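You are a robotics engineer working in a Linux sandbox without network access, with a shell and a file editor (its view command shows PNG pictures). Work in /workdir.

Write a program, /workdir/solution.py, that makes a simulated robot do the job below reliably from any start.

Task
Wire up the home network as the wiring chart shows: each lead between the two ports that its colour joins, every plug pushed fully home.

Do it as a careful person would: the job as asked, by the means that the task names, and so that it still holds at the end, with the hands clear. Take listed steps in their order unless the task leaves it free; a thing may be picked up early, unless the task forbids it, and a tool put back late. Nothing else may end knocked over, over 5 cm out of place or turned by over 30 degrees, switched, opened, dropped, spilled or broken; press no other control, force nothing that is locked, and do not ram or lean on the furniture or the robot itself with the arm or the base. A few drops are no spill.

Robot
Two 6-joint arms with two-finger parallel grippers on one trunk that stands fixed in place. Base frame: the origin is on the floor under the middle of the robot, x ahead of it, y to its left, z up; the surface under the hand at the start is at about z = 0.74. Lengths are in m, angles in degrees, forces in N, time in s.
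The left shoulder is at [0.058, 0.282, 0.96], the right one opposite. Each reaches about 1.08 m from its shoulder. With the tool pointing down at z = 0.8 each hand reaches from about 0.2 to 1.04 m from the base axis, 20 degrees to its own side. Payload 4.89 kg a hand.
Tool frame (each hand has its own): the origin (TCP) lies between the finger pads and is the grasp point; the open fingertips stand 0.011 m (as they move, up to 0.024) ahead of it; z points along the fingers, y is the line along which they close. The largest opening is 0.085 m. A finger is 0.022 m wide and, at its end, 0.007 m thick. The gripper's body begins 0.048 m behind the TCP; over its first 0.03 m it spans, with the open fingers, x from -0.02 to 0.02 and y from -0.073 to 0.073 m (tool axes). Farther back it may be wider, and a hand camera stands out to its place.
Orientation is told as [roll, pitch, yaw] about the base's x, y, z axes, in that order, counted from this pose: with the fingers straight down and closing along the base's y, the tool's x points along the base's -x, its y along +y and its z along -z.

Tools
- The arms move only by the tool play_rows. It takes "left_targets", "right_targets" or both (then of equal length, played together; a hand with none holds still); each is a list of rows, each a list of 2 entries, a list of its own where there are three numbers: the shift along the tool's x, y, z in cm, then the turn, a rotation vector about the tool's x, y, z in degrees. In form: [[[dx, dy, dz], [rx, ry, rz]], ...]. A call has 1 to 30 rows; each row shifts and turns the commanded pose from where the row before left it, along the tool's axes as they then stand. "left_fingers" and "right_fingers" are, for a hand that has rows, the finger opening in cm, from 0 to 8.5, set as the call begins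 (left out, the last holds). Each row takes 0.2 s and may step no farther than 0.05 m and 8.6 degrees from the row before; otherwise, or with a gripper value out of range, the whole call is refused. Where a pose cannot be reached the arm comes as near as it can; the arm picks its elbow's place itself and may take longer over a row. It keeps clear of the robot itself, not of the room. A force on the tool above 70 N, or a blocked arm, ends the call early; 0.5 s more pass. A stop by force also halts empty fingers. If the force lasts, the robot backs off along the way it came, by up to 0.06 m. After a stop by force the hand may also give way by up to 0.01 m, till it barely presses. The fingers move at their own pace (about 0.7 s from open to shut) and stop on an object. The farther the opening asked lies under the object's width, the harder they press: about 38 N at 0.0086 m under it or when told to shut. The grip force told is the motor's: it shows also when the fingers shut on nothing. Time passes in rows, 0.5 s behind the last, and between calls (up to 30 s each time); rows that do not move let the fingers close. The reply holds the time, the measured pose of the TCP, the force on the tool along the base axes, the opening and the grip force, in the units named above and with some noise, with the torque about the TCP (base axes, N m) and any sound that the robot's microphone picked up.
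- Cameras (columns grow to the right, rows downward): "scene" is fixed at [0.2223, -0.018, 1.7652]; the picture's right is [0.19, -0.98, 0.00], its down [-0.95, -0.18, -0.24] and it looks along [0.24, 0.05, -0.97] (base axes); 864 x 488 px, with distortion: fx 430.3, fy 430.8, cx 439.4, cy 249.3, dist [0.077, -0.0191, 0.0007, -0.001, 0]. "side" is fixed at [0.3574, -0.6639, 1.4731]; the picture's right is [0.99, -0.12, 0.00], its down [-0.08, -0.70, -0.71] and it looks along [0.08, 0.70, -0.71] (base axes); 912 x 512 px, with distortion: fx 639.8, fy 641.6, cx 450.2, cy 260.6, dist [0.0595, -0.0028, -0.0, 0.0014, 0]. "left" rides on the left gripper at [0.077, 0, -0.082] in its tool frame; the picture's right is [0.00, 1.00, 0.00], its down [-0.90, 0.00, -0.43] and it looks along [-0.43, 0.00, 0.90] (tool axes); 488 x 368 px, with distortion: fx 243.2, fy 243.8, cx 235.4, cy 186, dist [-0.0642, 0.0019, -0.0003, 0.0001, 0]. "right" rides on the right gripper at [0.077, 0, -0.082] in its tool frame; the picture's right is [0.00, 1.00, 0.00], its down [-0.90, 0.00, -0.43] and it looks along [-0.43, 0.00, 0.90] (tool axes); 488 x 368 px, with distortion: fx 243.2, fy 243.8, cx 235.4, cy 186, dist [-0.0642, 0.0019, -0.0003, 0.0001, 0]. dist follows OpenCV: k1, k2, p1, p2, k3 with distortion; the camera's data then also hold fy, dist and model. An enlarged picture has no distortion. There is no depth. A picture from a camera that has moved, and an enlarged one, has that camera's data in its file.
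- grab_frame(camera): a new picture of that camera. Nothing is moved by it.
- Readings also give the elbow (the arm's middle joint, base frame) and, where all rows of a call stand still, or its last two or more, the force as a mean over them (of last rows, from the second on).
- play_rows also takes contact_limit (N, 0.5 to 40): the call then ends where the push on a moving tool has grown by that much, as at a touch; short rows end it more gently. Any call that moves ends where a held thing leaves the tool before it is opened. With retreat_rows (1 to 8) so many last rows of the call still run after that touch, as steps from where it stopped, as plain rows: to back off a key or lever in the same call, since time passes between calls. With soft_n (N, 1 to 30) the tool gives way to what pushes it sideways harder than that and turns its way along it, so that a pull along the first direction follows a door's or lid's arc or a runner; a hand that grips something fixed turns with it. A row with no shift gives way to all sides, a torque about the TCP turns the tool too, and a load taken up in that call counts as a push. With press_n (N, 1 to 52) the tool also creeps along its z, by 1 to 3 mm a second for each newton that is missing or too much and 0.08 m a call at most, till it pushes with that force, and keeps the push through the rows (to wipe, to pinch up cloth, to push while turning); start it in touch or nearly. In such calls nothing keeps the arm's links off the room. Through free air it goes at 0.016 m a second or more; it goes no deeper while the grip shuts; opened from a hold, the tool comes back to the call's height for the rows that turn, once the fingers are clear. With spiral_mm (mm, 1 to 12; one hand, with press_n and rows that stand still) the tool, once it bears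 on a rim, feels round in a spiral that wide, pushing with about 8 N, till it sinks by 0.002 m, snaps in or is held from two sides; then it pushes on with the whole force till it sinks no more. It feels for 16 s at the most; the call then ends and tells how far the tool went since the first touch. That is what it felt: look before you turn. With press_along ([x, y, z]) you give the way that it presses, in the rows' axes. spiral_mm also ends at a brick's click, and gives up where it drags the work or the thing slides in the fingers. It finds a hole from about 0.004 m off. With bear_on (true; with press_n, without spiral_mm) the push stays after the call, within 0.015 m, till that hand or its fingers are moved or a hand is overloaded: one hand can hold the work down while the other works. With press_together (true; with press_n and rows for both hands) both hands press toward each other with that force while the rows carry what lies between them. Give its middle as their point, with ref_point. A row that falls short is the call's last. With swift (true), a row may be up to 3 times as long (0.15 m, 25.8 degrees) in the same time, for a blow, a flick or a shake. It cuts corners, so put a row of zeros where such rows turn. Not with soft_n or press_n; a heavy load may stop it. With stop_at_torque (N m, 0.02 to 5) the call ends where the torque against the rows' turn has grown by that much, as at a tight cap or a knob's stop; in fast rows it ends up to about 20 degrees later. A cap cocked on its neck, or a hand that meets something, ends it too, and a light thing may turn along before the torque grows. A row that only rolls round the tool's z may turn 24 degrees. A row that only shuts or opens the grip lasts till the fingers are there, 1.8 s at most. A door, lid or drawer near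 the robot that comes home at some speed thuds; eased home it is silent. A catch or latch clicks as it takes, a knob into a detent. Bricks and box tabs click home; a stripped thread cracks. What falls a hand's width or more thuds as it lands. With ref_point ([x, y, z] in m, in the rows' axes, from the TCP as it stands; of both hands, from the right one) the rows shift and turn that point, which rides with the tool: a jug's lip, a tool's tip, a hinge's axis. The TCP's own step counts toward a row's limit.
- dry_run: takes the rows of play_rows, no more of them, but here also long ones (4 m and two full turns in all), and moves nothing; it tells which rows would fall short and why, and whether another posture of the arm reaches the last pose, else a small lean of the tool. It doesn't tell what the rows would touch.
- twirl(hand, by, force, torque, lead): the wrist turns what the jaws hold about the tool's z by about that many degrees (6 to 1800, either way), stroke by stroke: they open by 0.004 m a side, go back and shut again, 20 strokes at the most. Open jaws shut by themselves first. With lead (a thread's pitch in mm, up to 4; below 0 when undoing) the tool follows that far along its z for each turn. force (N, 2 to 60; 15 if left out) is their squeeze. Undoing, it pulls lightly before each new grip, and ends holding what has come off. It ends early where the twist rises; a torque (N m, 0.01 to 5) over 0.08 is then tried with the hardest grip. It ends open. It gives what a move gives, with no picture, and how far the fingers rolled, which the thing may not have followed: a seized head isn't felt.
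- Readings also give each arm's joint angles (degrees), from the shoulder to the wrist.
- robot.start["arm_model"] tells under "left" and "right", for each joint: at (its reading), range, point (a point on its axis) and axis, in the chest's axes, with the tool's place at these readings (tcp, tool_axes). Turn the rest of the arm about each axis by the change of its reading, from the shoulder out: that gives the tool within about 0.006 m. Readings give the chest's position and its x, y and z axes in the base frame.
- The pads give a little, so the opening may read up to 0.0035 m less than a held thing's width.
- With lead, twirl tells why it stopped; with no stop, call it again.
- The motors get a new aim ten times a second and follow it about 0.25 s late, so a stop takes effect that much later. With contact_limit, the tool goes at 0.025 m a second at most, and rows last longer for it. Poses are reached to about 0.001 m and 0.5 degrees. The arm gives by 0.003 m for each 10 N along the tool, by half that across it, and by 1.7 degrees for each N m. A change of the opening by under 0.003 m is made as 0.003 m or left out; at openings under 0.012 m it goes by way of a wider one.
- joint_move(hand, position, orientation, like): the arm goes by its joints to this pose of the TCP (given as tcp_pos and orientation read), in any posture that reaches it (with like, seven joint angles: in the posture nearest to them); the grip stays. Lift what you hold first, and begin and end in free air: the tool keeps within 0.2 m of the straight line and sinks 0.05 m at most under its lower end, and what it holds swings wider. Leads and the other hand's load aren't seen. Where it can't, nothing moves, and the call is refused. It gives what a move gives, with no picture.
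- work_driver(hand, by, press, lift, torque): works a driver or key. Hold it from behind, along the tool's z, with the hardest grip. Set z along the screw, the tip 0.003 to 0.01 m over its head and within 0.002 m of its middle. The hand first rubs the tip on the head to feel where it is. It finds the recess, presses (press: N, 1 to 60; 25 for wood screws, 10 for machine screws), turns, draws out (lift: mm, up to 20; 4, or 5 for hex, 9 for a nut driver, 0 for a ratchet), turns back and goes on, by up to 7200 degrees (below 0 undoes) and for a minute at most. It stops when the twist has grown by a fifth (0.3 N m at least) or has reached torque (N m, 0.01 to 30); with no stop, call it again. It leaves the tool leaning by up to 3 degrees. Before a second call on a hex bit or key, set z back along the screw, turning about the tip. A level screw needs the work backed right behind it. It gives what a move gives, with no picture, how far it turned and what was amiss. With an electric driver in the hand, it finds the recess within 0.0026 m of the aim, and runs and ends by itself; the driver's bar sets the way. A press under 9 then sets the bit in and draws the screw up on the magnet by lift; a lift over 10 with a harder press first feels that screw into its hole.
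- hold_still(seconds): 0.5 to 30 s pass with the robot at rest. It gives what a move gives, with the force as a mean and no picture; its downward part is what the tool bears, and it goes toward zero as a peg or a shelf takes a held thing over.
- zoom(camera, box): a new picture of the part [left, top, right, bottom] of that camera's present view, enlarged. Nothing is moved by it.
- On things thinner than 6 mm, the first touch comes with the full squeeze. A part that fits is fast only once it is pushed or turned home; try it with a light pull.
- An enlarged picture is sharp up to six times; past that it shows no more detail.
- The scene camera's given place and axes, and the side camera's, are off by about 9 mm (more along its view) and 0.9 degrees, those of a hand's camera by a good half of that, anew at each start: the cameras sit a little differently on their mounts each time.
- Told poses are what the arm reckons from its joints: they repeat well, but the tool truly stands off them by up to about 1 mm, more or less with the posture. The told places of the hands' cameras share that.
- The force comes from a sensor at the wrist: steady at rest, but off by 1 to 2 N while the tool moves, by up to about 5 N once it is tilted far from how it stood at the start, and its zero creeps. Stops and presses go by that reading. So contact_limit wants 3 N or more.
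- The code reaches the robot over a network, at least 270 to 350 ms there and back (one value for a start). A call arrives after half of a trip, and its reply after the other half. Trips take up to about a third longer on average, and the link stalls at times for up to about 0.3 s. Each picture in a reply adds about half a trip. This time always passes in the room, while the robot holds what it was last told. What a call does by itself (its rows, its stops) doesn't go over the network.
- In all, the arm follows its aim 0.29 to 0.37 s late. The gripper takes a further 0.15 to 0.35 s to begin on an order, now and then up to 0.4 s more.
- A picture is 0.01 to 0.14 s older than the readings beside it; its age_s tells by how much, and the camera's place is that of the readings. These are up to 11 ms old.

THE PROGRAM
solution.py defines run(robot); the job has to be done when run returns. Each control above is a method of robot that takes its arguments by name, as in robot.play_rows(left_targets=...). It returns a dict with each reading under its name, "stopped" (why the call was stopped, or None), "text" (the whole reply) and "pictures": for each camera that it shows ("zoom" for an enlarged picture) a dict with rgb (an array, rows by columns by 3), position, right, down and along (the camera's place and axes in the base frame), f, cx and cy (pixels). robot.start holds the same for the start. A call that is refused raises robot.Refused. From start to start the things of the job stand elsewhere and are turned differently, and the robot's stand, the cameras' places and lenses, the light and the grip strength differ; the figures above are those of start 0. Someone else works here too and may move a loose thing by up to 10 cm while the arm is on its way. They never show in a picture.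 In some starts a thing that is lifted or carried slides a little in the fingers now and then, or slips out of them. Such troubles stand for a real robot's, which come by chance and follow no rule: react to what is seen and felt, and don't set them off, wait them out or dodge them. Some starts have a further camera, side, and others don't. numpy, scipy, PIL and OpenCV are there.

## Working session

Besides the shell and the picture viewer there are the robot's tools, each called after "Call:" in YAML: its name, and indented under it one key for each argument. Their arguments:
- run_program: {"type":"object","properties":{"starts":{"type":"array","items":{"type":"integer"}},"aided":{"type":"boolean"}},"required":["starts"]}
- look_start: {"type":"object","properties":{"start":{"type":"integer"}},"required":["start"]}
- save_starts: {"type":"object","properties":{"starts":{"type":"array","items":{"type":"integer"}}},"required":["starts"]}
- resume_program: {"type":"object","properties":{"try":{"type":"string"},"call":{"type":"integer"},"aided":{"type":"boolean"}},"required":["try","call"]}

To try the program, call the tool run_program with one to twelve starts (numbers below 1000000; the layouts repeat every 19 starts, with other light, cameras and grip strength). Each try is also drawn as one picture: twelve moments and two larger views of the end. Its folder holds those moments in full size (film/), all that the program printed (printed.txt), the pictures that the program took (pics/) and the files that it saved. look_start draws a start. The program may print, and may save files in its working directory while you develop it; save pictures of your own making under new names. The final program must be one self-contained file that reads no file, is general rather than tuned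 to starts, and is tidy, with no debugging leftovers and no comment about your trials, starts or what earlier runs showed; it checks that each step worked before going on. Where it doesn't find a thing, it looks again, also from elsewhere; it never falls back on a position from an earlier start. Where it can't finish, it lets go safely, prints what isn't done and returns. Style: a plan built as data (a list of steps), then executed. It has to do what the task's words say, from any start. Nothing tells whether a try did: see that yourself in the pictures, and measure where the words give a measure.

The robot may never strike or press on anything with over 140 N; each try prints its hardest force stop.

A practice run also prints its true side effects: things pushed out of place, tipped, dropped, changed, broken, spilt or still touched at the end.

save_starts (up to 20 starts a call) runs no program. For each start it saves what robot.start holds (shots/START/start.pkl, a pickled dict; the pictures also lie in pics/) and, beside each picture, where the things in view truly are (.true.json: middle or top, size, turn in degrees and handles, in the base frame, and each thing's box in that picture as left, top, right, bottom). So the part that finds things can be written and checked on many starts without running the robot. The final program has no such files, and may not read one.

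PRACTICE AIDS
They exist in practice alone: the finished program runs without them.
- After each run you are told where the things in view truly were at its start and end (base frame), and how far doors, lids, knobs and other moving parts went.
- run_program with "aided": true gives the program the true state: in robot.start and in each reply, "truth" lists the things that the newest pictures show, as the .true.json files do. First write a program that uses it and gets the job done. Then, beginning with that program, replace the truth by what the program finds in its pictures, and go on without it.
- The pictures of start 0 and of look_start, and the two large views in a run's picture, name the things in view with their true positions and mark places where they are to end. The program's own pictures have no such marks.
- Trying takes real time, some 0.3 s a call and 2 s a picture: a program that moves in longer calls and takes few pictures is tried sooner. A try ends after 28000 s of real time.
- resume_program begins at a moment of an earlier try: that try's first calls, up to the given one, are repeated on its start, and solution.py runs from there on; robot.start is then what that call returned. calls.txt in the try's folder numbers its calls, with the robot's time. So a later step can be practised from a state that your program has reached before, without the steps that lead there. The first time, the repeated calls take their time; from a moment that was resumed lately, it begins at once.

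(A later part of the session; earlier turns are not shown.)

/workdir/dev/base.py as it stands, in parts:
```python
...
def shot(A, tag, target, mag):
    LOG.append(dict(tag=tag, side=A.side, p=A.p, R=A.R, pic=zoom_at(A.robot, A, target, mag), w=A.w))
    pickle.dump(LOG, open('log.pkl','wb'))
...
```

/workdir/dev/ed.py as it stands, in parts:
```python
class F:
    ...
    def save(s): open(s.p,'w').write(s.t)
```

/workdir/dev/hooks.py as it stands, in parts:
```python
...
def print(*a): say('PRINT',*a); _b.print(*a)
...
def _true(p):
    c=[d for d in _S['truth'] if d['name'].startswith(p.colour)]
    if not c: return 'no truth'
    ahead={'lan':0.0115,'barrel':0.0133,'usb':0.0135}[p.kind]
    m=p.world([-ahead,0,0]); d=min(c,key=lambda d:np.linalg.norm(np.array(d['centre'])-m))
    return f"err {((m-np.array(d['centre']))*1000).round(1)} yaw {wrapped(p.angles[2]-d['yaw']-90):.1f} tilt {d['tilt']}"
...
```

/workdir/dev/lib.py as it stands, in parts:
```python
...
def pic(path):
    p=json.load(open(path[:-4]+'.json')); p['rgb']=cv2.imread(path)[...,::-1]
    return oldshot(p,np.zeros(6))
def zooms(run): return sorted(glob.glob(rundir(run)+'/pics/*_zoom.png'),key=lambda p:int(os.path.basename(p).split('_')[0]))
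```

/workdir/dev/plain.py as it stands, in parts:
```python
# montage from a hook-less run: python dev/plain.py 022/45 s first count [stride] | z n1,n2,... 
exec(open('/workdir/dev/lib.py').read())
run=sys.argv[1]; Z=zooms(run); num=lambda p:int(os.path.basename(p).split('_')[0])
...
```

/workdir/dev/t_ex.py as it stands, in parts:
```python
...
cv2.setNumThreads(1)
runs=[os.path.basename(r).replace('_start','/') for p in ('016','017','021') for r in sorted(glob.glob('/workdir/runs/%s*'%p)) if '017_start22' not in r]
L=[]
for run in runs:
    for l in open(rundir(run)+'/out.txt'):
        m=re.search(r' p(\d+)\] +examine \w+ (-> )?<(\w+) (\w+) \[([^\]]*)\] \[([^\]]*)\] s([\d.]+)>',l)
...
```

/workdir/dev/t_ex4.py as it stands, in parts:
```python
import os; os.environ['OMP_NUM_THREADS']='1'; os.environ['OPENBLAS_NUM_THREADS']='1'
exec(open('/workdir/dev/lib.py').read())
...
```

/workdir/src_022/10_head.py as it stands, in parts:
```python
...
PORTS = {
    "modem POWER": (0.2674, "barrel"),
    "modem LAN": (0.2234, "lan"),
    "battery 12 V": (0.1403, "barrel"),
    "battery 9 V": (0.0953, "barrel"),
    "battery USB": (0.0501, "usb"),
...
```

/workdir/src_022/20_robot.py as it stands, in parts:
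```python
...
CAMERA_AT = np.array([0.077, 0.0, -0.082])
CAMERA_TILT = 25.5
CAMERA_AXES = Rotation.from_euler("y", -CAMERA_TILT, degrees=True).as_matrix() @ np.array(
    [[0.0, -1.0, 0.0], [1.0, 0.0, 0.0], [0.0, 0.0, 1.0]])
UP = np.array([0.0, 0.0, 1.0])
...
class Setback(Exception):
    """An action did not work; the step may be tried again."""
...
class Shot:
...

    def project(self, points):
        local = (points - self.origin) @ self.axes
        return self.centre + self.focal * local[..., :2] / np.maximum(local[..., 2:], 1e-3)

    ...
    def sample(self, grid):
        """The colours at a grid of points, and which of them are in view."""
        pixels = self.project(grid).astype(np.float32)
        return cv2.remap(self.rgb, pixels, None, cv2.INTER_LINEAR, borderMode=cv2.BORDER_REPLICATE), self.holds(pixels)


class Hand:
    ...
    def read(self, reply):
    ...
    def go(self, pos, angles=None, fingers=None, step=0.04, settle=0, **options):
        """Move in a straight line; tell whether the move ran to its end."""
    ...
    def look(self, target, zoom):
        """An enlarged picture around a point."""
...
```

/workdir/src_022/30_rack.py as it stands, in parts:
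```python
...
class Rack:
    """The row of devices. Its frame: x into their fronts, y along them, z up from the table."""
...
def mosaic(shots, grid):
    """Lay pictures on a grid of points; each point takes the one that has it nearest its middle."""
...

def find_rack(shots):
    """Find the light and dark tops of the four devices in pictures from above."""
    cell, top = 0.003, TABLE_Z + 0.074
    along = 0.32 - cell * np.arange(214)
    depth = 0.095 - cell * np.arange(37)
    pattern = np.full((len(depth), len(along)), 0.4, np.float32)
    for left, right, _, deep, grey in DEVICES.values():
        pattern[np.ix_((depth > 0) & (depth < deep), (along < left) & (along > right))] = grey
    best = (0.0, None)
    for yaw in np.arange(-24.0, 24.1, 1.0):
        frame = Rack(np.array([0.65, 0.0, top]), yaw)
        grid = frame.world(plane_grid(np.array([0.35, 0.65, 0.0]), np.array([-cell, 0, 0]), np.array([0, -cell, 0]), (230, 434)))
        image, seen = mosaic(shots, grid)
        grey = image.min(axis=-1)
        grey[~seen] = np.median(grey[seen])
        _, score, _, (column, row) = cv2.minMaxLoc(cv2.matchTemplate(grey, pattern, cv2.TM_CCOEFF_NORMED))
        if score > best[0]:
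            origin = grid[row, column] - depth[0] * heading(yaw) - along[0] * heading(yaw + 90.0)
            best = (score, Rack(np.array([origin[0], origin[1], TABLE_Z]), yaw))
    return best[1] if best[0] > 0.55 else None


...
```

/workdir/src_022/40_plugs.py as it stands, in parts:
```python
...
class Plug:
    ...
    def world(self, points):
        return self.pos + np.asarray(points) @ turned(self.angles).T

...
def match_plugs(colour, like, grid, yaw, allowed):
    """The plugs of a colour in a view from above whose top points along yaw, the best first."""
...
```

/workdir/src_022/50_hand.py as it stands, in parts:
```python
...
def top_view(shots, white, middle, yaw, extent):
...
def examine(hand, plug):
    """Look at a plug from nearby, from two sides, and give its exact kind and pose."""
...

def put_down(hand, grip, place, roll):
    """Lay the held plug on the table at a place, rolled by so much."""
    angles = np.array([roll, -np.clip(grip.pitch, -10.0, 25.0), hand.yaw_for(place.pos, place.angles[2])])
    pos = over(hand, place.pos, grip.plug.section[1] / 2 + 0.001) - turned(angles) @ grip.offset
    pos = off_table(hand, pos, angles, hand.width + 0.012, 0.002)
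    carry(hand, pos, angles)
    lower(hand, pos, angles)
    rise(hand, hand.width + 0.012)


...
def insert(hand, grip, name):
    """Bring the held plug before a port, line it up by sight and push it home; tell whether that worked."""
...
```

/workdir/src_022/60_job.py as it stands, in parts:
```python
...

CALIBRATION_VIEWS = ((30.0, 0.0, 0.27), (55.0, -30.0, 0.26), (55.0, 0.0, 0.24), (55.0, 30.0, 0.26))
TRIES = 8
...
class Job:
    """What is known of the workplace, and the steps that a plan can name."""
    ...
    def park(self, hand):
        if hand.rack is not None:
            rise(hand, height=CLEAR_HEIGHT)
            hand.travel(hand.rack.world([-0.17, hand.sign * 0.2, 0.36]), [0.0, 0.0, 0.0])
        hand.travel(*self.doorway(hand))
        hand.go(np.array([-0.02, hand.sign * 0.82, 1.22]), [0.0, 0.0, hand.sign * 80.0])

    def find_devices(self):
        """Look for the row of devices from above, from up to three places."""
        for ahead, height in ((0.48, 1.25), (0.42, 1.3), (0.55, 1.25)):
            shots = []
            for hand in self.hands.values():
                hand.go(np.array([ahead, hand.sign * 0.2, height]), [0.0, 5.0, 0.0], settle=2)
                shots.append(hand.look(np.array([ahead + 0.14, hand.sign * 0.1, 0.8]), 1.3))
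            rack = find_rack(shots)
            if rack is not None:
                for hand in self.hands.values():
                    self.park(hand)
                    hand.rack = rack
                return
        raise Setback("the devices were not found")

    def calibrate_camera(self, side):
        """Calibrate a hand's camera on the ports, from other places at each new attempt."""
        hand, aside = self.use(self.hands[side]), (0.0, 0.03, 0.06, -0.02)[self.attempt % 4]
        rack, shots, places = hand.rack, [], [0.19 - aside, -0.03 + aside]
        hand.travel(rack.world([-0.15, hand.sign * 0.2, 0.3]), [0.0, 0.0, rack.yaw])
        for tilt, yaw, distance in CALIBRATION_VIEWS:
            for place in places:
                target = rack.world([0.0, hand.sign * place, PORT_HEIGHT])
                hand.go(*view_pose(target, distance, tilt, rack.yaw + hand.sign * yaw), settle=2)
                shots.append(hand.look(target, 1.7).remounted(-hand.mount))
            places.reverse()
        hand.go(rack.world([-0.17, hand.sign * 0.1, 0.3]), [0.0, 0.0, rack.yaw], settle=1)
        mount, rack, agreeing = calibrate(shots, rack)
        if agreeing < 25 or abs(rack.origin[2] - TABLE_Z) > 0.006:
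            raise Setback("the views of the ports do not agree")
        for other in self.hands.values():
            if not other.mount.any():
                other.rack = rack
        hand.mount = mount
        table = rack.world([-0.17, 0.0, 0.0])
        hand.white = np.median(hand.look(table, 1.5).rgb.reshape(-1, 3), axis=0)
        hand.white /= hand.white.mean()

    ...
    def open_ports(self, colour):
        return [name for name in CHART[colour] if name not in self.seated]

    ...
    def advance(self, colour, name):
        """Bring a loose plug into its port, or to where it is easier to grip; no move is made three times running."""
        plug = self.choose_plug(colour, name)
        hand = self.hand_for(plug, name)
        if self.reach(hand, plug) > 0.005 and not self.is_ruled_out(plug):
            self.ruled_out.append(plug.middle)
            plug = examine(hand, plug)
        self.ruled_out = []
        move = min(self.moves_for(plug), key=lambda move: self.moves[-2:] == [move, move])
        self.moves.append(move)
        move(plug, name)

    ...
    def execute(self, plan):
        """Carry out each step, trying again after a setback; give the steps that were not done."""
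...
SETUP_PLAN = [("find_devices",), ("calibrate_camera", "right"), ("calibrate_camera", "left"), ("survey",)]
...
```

View /workdir/view/show.png

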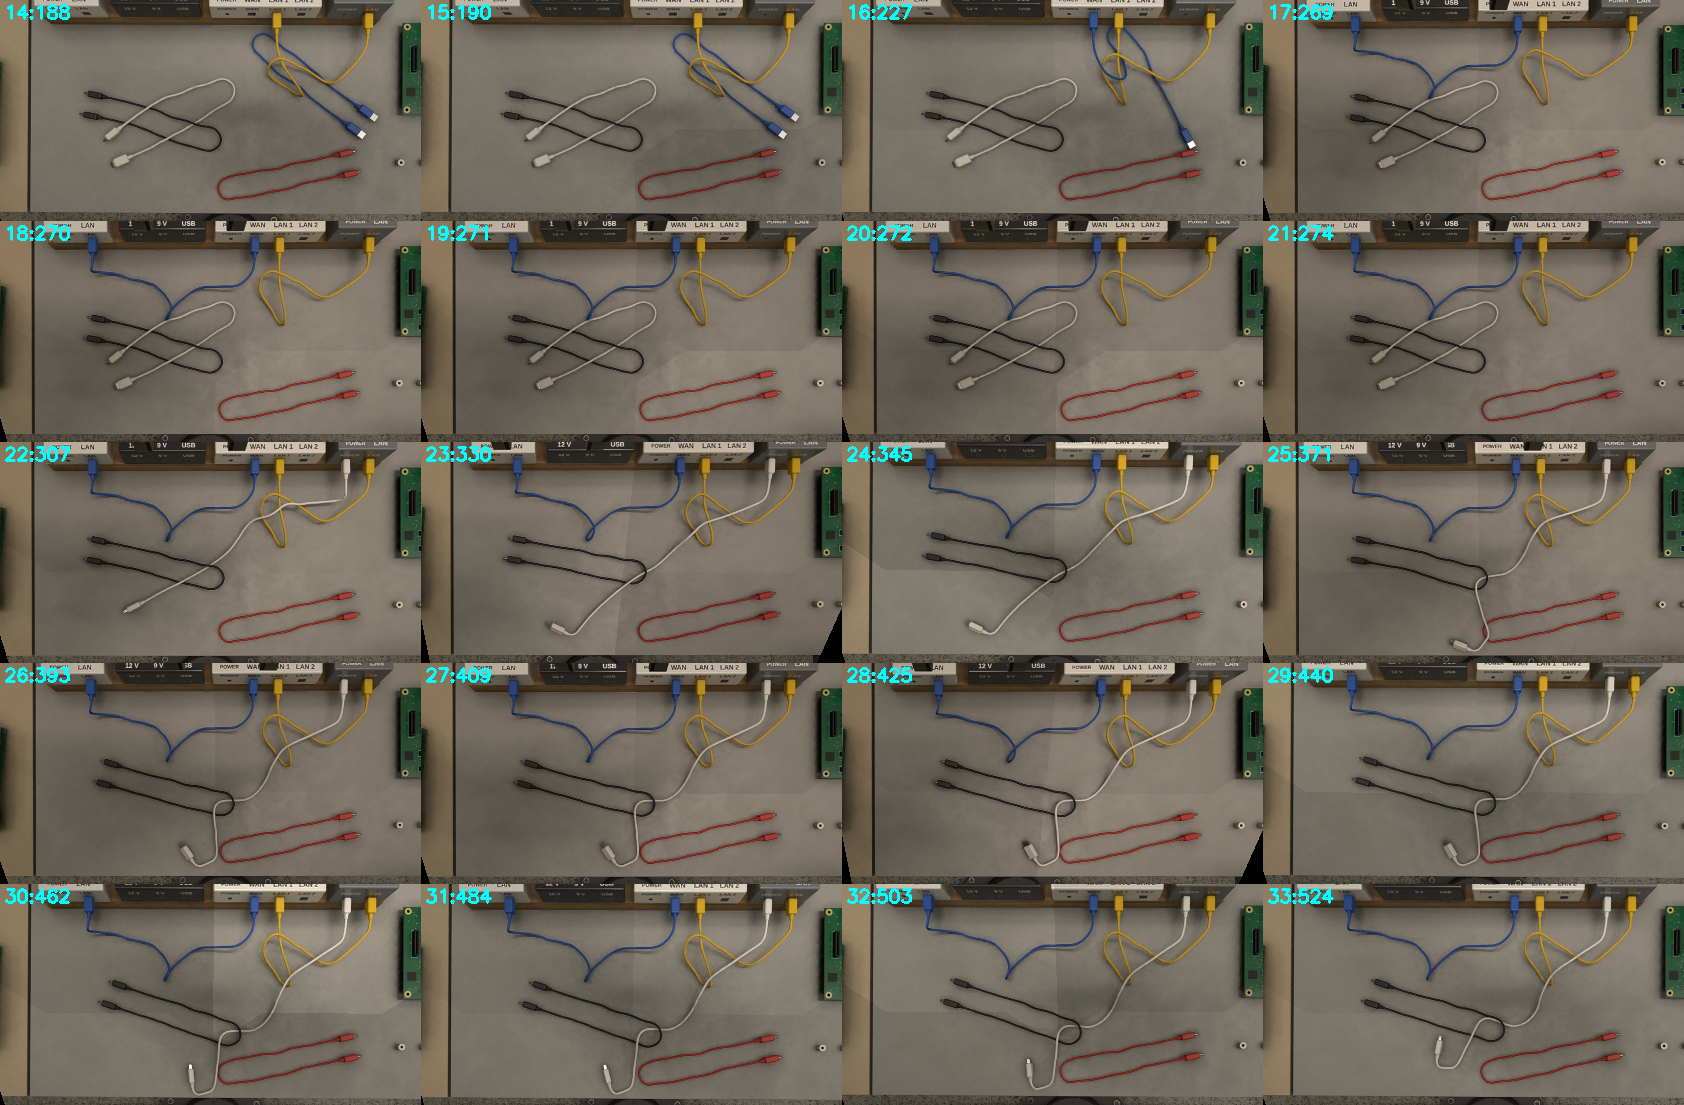

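```bash
cd /workdir && C=6 X=0.57 python dev/plain.py 022/45 z 282,286,314,318,342,357,359,378,382,400,405,416,436,447,451,469,473,491,493,510,694,698,716,720,738,755,759,777,802,832
```

```text
(no output)
```

View /workdir/view/show.png

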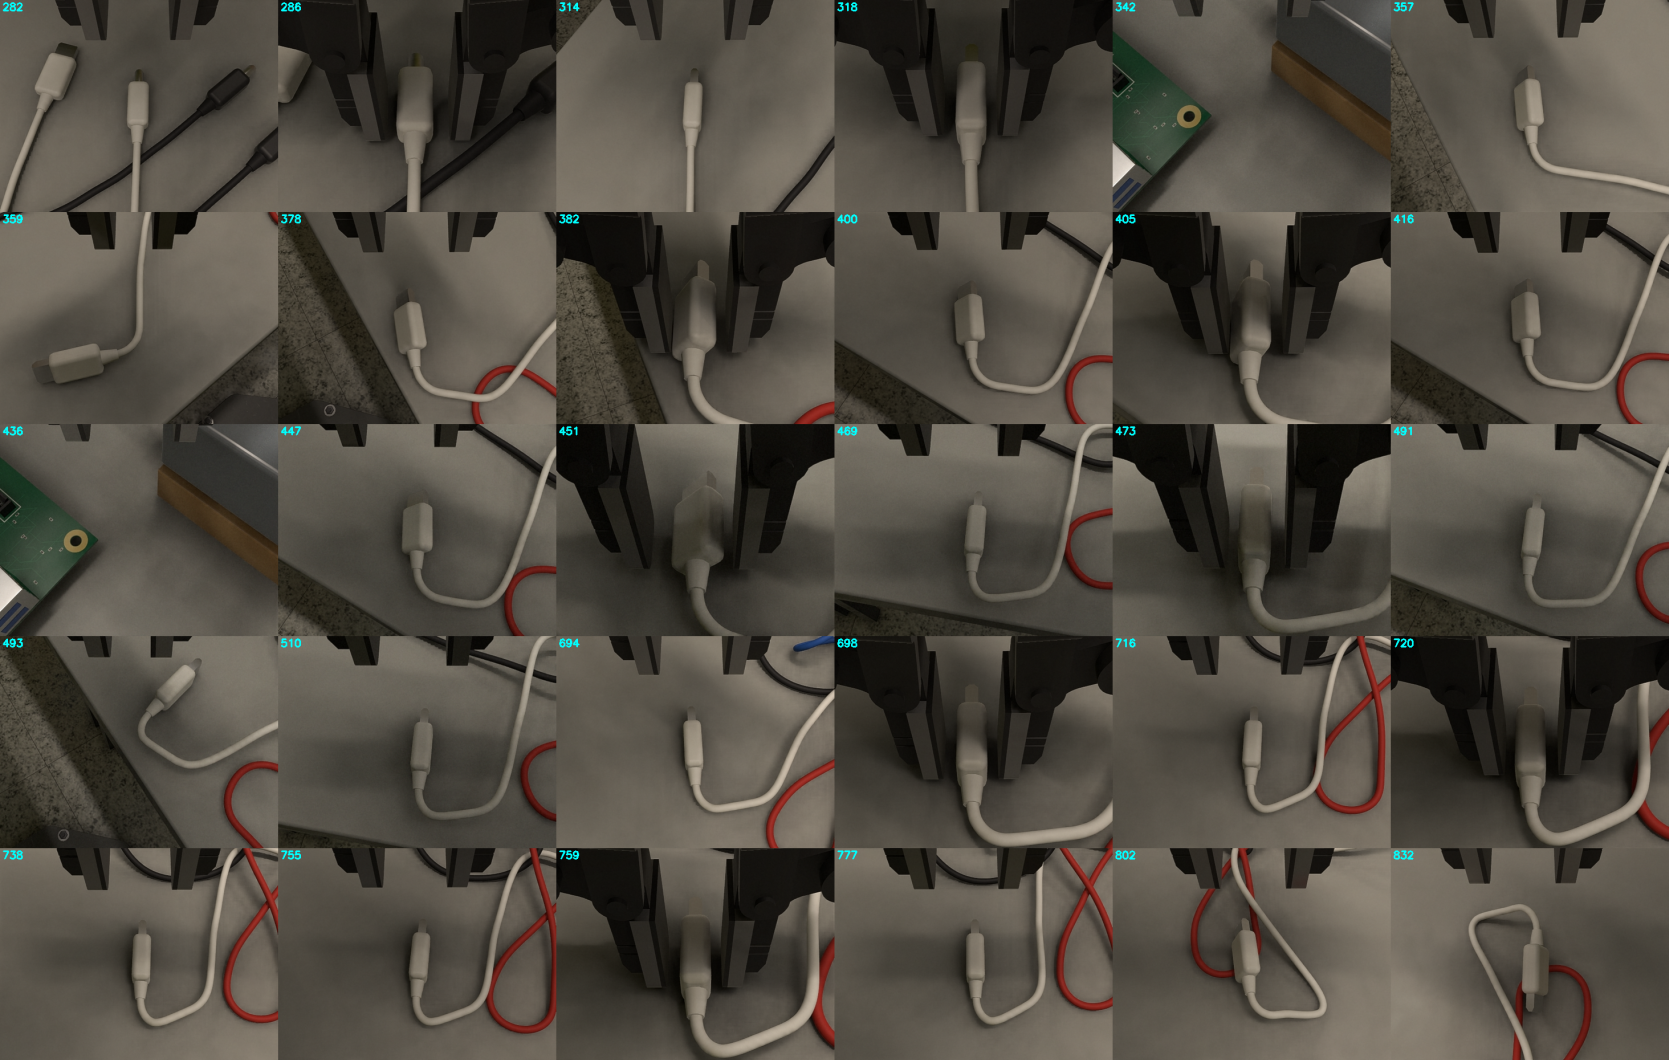

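```bash
cd /workdir && cat > /tmp/b.py <<'EOF'
exec(open('/workdir/dev/lib.py').read())
import re
for d in sorted(glob.glob('/workdir/runs/01[2-9]*')+glob.glob('/workdir/runs/021*')):
    if not os.path.exists(d+'/out.txt'): continue
    L=[l for l in open(d+'/out.txt') if re.search(r'\] +(examine|put_down|pick) ',l)]
    for i,l in enumerate(L):
        if 'put_down' in l:
            g=lambda s:re.sub(r'\] +',']',s.split('no truth')[0].strip())[-78:]
            ex=[x for x in L[:i] if 'examine' in x][-1]; nx=[x for x in L[i:] if 'examine' in x][:1]
            print(d[-11:],g(ex)[-64:],'|',re.search(r'w [\d.]+',L[i-1])[0] if 'w 0' in L[i-1] else '',l.split('put_down')[1].strip()[-22:],'|',g(nx[0])[-62:] if nx else '')
Z=zooms('022/45'); S=[pic(f'/workdir/runs/022_start45/pics/{n:03d}_zoom.png') for n in (274,275,276,277)]
rack=Rack(np.array([0.6075,0.01,0.74]),0.0); w=np.median(S[1].rgb.reshape(-1,3),axis=0); w/=w.mean()
v=top_view(S,w,rack.world([-0.18,0,0.007]),0.0,(0.44,0.92))
for p in match_plugs('white',v.like['white'],v.grid,0.0,v.seen&(v.grid[...,0]<0.6)&(v.grid[...,0]>0.26)&(np.abs(v.grid[...,1])<0.33)): print(p.kind,p.middle,p.angles,p.score)
EOF
python /tmp/b.py
```

```text
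/012_start3 .4][ 89.8   0.  113.5]s0.95> err [0.7 0.6 0.4]yaw -161.5 tilt 90 | w 0.01 .7464] 55.0000 -> None | 127.8  14.6  18.8]s0.78> err [ 1.1  0.8 -0.2]yaw -18.2 tilt 73
/012_start5 .4][  1.7   0.  122.2]s0.78> err [ 0.3 -0.4 -0.6]yaw 1.2 tilt 90 | w 0.0133 0.7464] 0.0000 -> None | .7][ 1.2  8.1 -2.4]s0.67> err [ 0.4  0.1 -1.3]yaw -0.4 tilt 85
/012_start5 46.7][ 1.2  8.1 -2.4]s0.67> err [ 0.4  0.1 -1.3]yaw -0.4 tilt 85 | w 0.0123 ACK the lead is caught | -3.     0.  -103.2]s0.69> err [ 0.4  1.3 -0.1]yaw -0.2 tilt 90
/012_start5 9][ -2.7  -0.  109.2]s0.73> err [-0.5 -0.1  0.9]yaw -0.8 tilt 90 | w 0.016 ACK the lead is caught | [ -0.8   0.  100.7]s0.76> err [-0.   0.   0.9]yaw -1.3 tilt 90
/012_start5 .4][21.5 26.1 70.4]s0.97> err [-0.3 -0.3  0.5]yaw -169.6 tilt 63 | w 0.0192 ACK the lead is caught | -10.2  22.8  54. ]s1.00> err [-0.  -0.6  1. ]yaw 176.0 tilt 66
/012_start5 ][-10.2  22.8  54. ]s1.00> err [-0.  -0.6  1. ]yaw 176.0 tilt 66 | w 0.0029 K the plug slipped out | 0.  110.1]s0.79> SETBACK no loose plug where one seemed to lie
/012_start6 . ][  5.6  -0.  -88.6]s0.65> err [ 1.3 -0.2  0. ]yaw 0.4 tilt 90 | w 0.0152 ACK the lead is caught | ][  4.    0.  -82.8]s0.70> err [ 0.8 -0.5  0. ]yaw 0.2 tilt 90
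/012_start7 9][ -0.4   0.  131.8]s1.00> err [ 0.5 -0.7 -0.1]yaw -0.2 tilt 90 | w 0.012 0.7469] 0.0000 -> None | -1.2  -0.  146.2]s0.99> err [ 0.3 -1.9  0.1]yaw -179.8 tilt 90
014_start10 3][  89.5   -0.  -119.4]s0.86> err [1.4 0.7 0.3]yaw -7.4 tilt 90 | w 0.0128 left 55.0000 -> None | [  -2.7   -0.  -107.1]s0.83> err [0.5 1.2 0.3]yaw -0.1 tilt 90
014_start11 4][ 90.8  -0.  101.5]s0.88> err [-1.   1.2 -0.6]yaw 90.5 tilt 89 | w 0.0128 ACK the lead is caught | 6.4][ 3.1 -0.  78.1]s0.84> err [-1.6  0.8 -0.6]yaw 0.1 tilt 92
014_start16 .1][  2.5  -0.  -53.5]s0.94> err [-1.9 -2.2  0.1]yaw 0.5 tilt 90 | w 0.0148 left 0.0000 -> None | ][  3.3   0.  -50.5]s0.74> err [-2.4 -2.8  0.1]yaw 0.5 tilt 90
014_start16 .1][  3.3   0.  -50.5]s0.74> err [-2.4 -2.8  0.1]yaw 0.5 tilt 90 | w 0.0148 left 0.0000 -> None | ][  3.9  -0.  -49.6]s0.70> err [-2.6 -2.8  0.1]yaw 0.4 tilt 90
014_start16 .1][ -1.3   0.  -66.9]s0.89> err [-2.  -2.1  0.1]yaw 0.1 tilt 90 | w 0.0148 left 0.0000 -> None | [ -1.4  -0.  -66.7]s0.90> err [-2.6 -1.5  0.1]yaw -0.7 tilt 90
014_start16 1][ -1.4  -0.  -66.7]s0.90> err [-2.6 -1.5  0.1]yaw -0.7 tilt 90 | w 0.0148 left 0.0000 -> None | [ -1.7  -0.  -68.2]s0.85> err [-2.3 -1.8  0.1]yaw -0.2 tilt 90
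014_start16 1][ -2.2   0.  -81.4]s0.77> err [-3.1 -1.9  0.1]yaw -0.4 tilt 90 | w 0.0148 left 0.0000 -> None | [ -2.6   0.  -96.4]s0.90> err [-2.5 -0.4 -0.9]yaw -0.4 tilt 89
014_start16 1][ -2.6   0.  -96.4]s0.90> err [-2.5 -0.4 -0.9]yaw -0.4 tilt 89 | w 0.0148 left 0.0000 -> None | [ -2.5   0.  -98.7]s0.88> err [-2.9 -1.1 -0.9]yaw -0.7 tilt 89
014_start16 46.1][-3.5 -0.  58.7]s0.97> err [ 1.1 -3.3 -0.9]yaw -0.3 tilt 90 | w 0.0172 K the plug slipped out | .1][-3.  -0.  68.7]s0.96> err [ 1.4 -2.9  0.1]yaw -0.3 tilt 90
014_start16 745.6][-2.2  0.  63.4]s0.66> err [ 0.7 -3.5 -0.4]yaw 0.4 tilt 90 | w 0.012 left 0.0000 -> None | .6][-1.7  0.  55.3]s0.70> err [ 0.9 -2.9 -0.4]yaw -0.7 tilt 90
014_start16 745.6][ 2.1 -0.  77.5]s0.57> err [ 0.8 -1.8 -0.4]yaw 0.5 tilt 90 | w 0.012 left 0.0000 -> None | -14.6  -0.4  86.3]s0.62> err [ 1.4 -1.5 -1.6]yaw 24.3 tilt 103
014_start16 .6][-18.9   3.  145.2]s0.71> err [ 0.8 -0.6  1.6]yaw 0.2 tilt 90 | w 0.0169 left 0.0000 -> None | [  8.1  -0.5 155.6]s0.62> err [ 1.3 -0.7  1.1]yaw -1.4 tilt 89
014_start16 1][  8.1  -0.5 155.6]s0.62> err [ 1.3 -0.7  1.1]yaw -1.4 tilt 89 | w 0.0125 left 0.0000 -> None | -3.1  -0.  173.8]s0.46> err [-1.  -0.4 -2.4]yaw -178.2 tilt 90
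014_start16 [ -0.2   0.  177.5]s0.66> err [-0.6  0.4 -0.4]yaw -153.5 tilt 89 | w 0.012 left 0.0000 -> None | 5.7   24.4 -172.6]s0.77> err [-0.5 -0.3 -1.8]yaw -92.6 tilt 65
014_start16  -3.6    8.8 -106.7]s0.74> err [-1.5 -0.9 -0.7]yaw 179.3 tilt 82 | w 0.012 left 0.0000 -> None |  -2.1  24.4 -90.4]s0.72> err [-2.5 -1.4 -1.5]yaw 179.6 tilt 66
/014_start6 6.7][88.8 -0.  57.2]s0.92> err [-0.3 -1.  -0.3]yaw -31.8 tilt 90 | w 0.0132 right 55.0000 -> None | ][-14.3  -0.   57.2]s0.61> err [ 0.2 -0.7 -4.3]yaw 0.2 tilt 90
016_start20 e right -> <yellow lan [587.5 227.6 747.7][86.2 -0.  72.3]s0.87> | w 0.0127 right 55.0000 -> None | right -> <yellow lan [529.8 239.  746.7][-5.  -0.  62.4]s0.88>
016_start34 ne left -> <yellow lan [562.3 335.8 746.3][-1.9 -0.  99.8]s0.96> | w 0.0148 left 0.0000 -> None | right -> <yellow lan [535.7 306.9 746.3][ 0.4 -0.  98.6]s0.93>
017_start29 e right -> <yellow lan [572.9 224.2 747.5][88.1 -0.  70.1]s0.89> | w 0.0128 right 55.0000 -> None | right -> <yellow lan [531.9 238.7 748.9][-1.2  7.3 74.9]s0.83>
017_start39 e right -> <yellow lan [585.4 224.8 746.6][86.6  0.  70.9]s0.87> | w 0.0127 right 55.0000 -> None | right -> <yellow lan [532.4 232.7 745.6][-3.6 -0.  61. ]s0.90>
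021_start38 eft -> <blue lan [ 467.2 -282.6  746.7][  5.5   0.  -65. ]s0.65> | w 0.0149 ACK the lead is caught | ne left -> <blue lan [490.4 235.3 746.7][-3.2 -0.  62.5]s0.95>
021_start46 e left -> <blue lan [502.7 132.2 750.4][-21.5  -3.2 174.2]s0.65> | w 0.0196 left 0.0000 -> None | left -> <blue lan [500.5 154.4 746.4][  1.7  -0.  179.2]s0.98>
021_start48  right -> <blue lan [523.5  55.9 747.7][ 92.1  -0.  -73.4]s0.82> | w 0.0127 right 55.0000 -> None | mine right -> <blue lan [544.5  56.3 746.7][1.4 0.  5.5]s0.93>
021_start74 ne left -> <yellow lan [462.4 373.3 747.7][90.7 -0.  86.9]s0.95> | w 0.0131 left -55.0000 -> None |  left -> <yellow lan [447.  370.9 746.7][ 3.7 -0.  47.4]s0.95>
021_start74 ht -> <white usb [297.5 349.9 744.9][  -1.1    0.  -116.5]s0.60> | w 0.0173 right 0.0000 -> None | ght -> <white usb [353.3 339.  752.8][106.9  14.9  41. ]s0.93>
021_start74 right -> <white usb [353.3 339.  752.8][106.9  14.9  41. ]s0.93> | w 0.0099 right 55.0000 -> None |  right -> <white usb [353.5 353.6 753.8][99.1 16.6 36.4]s0.85>
021_start74 ft -> <white barrel [ 309.8 -122.5  753. ][11.7 -1.5 41.9]s0.64> | w 0.0099 left 55.0000 -> None |  -> <white usb [ 319.5 -103.8  751.8][113.5   5.   20.6]s0.89>
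barrel [0.3975 0.201  0.747 ] [  0.   0. 130.] 0.9308727979660034
barrel [0.3485 0.186  0.747 ] [  0.   0. 110.] 0.9087772369384766
barrel [0.4055 0.19   0.747 ] [  0.   0. 130.] 0.570853054523468
barrel [0.3895 0.212  0.747 ] [  0.   0. 130.] 0.5647335648536682
barrel [0.3545 0.174  0.747 ] [  0.   0. 110.] 0.5407965779304504
```

```bash
cd /workdir && python - <<'EOF'
import sys; sys.path.insert(0,'/workdir')
from dev.ed import F
f=F('src/20_robot.py')
f.rep('''    def project(self, points):
''','''    def without_fingers(self):
        """The part of the picture that lies above the fingertips."""
        return replace(self, rgb=self.rgb[:int(self.centre[1] + FINGERTIP_SLOPE * self.focal)])

    def project(self, points):
''')
f.rep("CAMERA_TILT = 25.5\n","CAMERA_TILT = 25.5\nFINGERTIP_SLOPE = 0.17\n")
f.save()
f=F('src/30_rack.py')
f.rep('''def find_rack(shots):
    """Find the light and dark tops of the four devices in pictures from above."""''','''def find_rack(shot):
    """Find the light and dark tops of the four devices in a picture from above; None if they are not there."""''')
f.rep("        image, seen = mosaic(shots, grid)\n        grey = image.min","        image, seen = shot.sample(grid)\n        grey = image.min")
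f.save()
f=F('src/60_job.py')
f.cut("    def find_devices(self):","    def calibrate_camera",'''    def find_devices(self):
        """Look for the row of devices from above, from other places at each new attempt; both hands have to agree."""
        ahead, aside, height = SEARCH_VIEWS[self.attempt % len(SEARCH_VIEWS)]
        racks = []
        for hand in self.hands.values():
            hand.go(np.array([ahead, hand.sign * aside, height]), [0.0, 0.0, 0.0], settle=2)
            racks.append(find_rack(hand.look(np.array([ahead + 0.07, hand.sign * 0.08, 0.8]), 1.2).without_fingers()))
        if any(rack is None for rack in racks) or np.linalg.norm(racks[0].origin - racks[1].origin) > 0.04:
            raise Setback("the devices were not found")
        for hand, rack in zip(self.hands.values(), racks):
            self.park(hand)
            hand.rack = rack

''')
f.rep("CALIBRATION_VIEWS =","SEARCH_VIEWS = ((0.57, 0.2, 1.29), (0.5, 0.17, 1.31), (0.63, 0.17, 1.25), (0.54, 0.25, 1.31))\nCALIBRATION_VIEWS =")
f.rep('''            plug = examine(hand, plug)
        self.ruled_out = []
''','''            plug = examine(hand, plug)
            if plug.kind != PORTS[name][1] and len(self.ruled_out) == 1 and len(self.open_ports(colour)) == 2:
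                return
        self.ruled_out = []
''')
f.rep('''        """Bring a loose plug into its port, or to where it is easier to grip; no move is made three times running."""
''','''        """Bring a loose plug into its port, or to where it is easier to grip; no move is made three times running.

        A plug of the other kind is passed over once, since moving one end of a lead can roll the other on its side.
        """
''')
f.save()
EOF
cat > /tmp/a.py <<'EOF'
import os; os.environ['OMP_NUM_THREADS']='1'
exec(open('/workdir/dev/lib.py').read())
src=open('/workdir/src/30_rack.py').read().replace("return best[1] if best[0] > 0.55 else None","return best"); exec(src)
for p in ('016','021','022'):
  for d in sorted(glob.glob('/workdir/runs/%s*'%p)):
    run=os.path.basename(d).replace('_start','/'); Z=zooms(run)[:2]
    if len(Z)<2: continue
    R=[find_rack(pic(z).without_fingers()) for z in Z]
    print(run,*[f"{s:.2f} {r.origin[:2].round(3)} {r.yaw:3.0f} |" for s,r in R], round(1000*np.linalg.norm(R[0][1].origin-R[1][1].origin)))
EOF
python /tmp/a.py
```

```text
016/19 0.84 [0.623 0.009]   0 | 0.79 [0.623 0.009]  -1 | 0
016/20 0.70 [0.65  0.012]   0 | 0.74 [0.647 0.012]   1 | 3
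016/23 0.78 [0.599 0.009]   0 | 0.77 [ 0.602 -0.001]  -2 | 11
016/25 0.70 [0.647 0.009]   0 | 0.68 [0.659 0.009]   0 | 12
016/27 0.70 [0.648 0.114]   1 | 0.73 [0.651 0.12 ]   1 | 7
016/30 0.73 [0.648 0.069]   2 | 0.66 [0.658 0.051]   1 | 21
016/31 0.80 [0.621 0.056]   2 | 0.80 [0.613 0.058]  -2 | 8
016/32 0.81 [ 0.552 -0.042]  -2 | 0.77 [ 0.548 -0.039]   0 | 5
016/34 0.46 [ 0.57  -0.397]  24 | 0.44 [0.34  0.103]  15 | 551
016/35 0.70 [ 0.641 -0.045]   0 | 0.76 [ 0.639 -0.033]   1 | 12
016/36 0.79 [0.621 0.059]   2 | 0.78 [0.623 0.057]   0 | 3
016/37 0.80 [0.55  0.067]  -2 | 0.78 [0.551 0.051]   0 | 16
021/38 0.80 [0.623 0.009]  -1 | 0.80 [0.617 0.007]  -2 | 6
021/40 0.50 [0.546 0.314]  22 | 0.45 [0.398 0.194] -20 | 190
021/41 0.79 [0.559 0.066]  -2 | 0.77 [0.556 0.063]  -2 | 4
021/42 0.81 [0.623 0.009]   1 | 0.82 [0.602 0.003]   0 | 22
021/44 0.68 [0.659 0.012]   1 | 0.72 [0.647 0.003]   2 | 15
021/46 0.66 [0.631 0.111]  -1 | 0.72 [0.653 0.102]   0 | 24
021/47 0.81 [ 0.596 -0.039]   0 | 0.77 [ 0.602 -0.042]   0 | 7
021/48 0.71 [0.647 0.06 ]   0 | 0.71 [0.649 0.057]   1 | 4
021/50 0.77 [0.601 0.065]  -2 | 0.78 [0.602 0.054]   0 | 11
021/56 0.77 [0.564 0.056]  -1 | 0.80 [0.559 0.057]  -2 | 5
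021/70 0.72 [ 0.565 -0.035]  -1 | 0.79 [ 0.559 -0.043]  -1 | 11
021/74 0.78 [0.625 0.066]   1 | 0.79 [0.602 0.045]   0 | 31
022/43 0.82 [0.603 0.023]  -2 | 0.77 [0.602 0.005]  -2 | 18
022/45 0.77 [0.602 0.015]   0 | 0.80 [0.623 0.009]   1 | 22
022/52 0.70 [ 0.65  -0.036]   0 | 0.71 [ 0.651 -0.045]   1 | 9
022/53 0.50 [ 0.57  -0.397]  24 | 0.41 [0.343 0.102]  16 | 548
022/54 0.71 [ 0.65 -0.03]   0 | 0.70 [ 0.651 -0.036]   2 | 6
022/57 0.78 [0.605 0.008]  -2 | 0.80 [0.602 0.003]   0 | 6
022/58 0.74 [0.638 0.015]   1 | 0.72 [0.644 0.012]   1 | 7
022/59 0.51 [0.54  0.312]  23 | 0.45 [0.398 0.196] -21 | 184
022/60 0.76 [0.562 0.057]  -2 | 0.80 [0.556 0.048]  -2 | 11
022/68 0.74 [0.646 0.057]   1 | 0.72 [0.649 0.057]   1 | 3
022/89 0.77 [ 0.558 -0.048]  -2 | 0.75 [ 0.557 -0.033]   0 | 15
022/93 0.78 [0.599 0.06 ]   0 | 0.81 [0.623 0.057]   0 | 24
```

Call:
save_starts:
  starts: [45]

```text
shots/45: start.pkl, pics/000_scene.true.json, pics/000_right.true.json, pics/000_left.true.json, pics/000_side.true.json
```

```bash
cd /workdir && python - <<'EOF'
import sys; sys.path.insert(0,'/workdir')
from dev.ed import F
f=F('src/60_job.py')
f.rep('''        for hand, rack in zip(self.hands.values(), racks):
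            self.park(hand)
            hand.rack = rack
''','''        for hand in self.hands.values():
            self.park(hand)
            hand.rack = Rack((racks[0].origin + racks[1].origin) / 2, (racks[0].yaw + racks[1].yaw) / 2)
''')
f.rep("> 0.04:\n            raise Setback(\"the devices were not found\")","> 0.05:\n            raise Setback(\"the devices were not found\")")
f.save()
EOF
cat > dev/setup_only.py <<'EOF'

_fr=find_rack
def find_rack(shot):
    r=_fr(shot); print('  found',r and (r.origin[:2].round(3),r.yaw),end=''); return r
_cal=calibrate
def calibrate(shots,rack):
    r=_cal(shots,rack); print('  cal',r[1].origin.round(4),round(r[1].yaw,2),r[2],end=''); return r
def run(robot):
    job=Job(robot)
    print(job.execute(SETUP_PLAN[:2]))
EOF
dev/build.sh dev/setup_only.py
```

```text
built 1519
```

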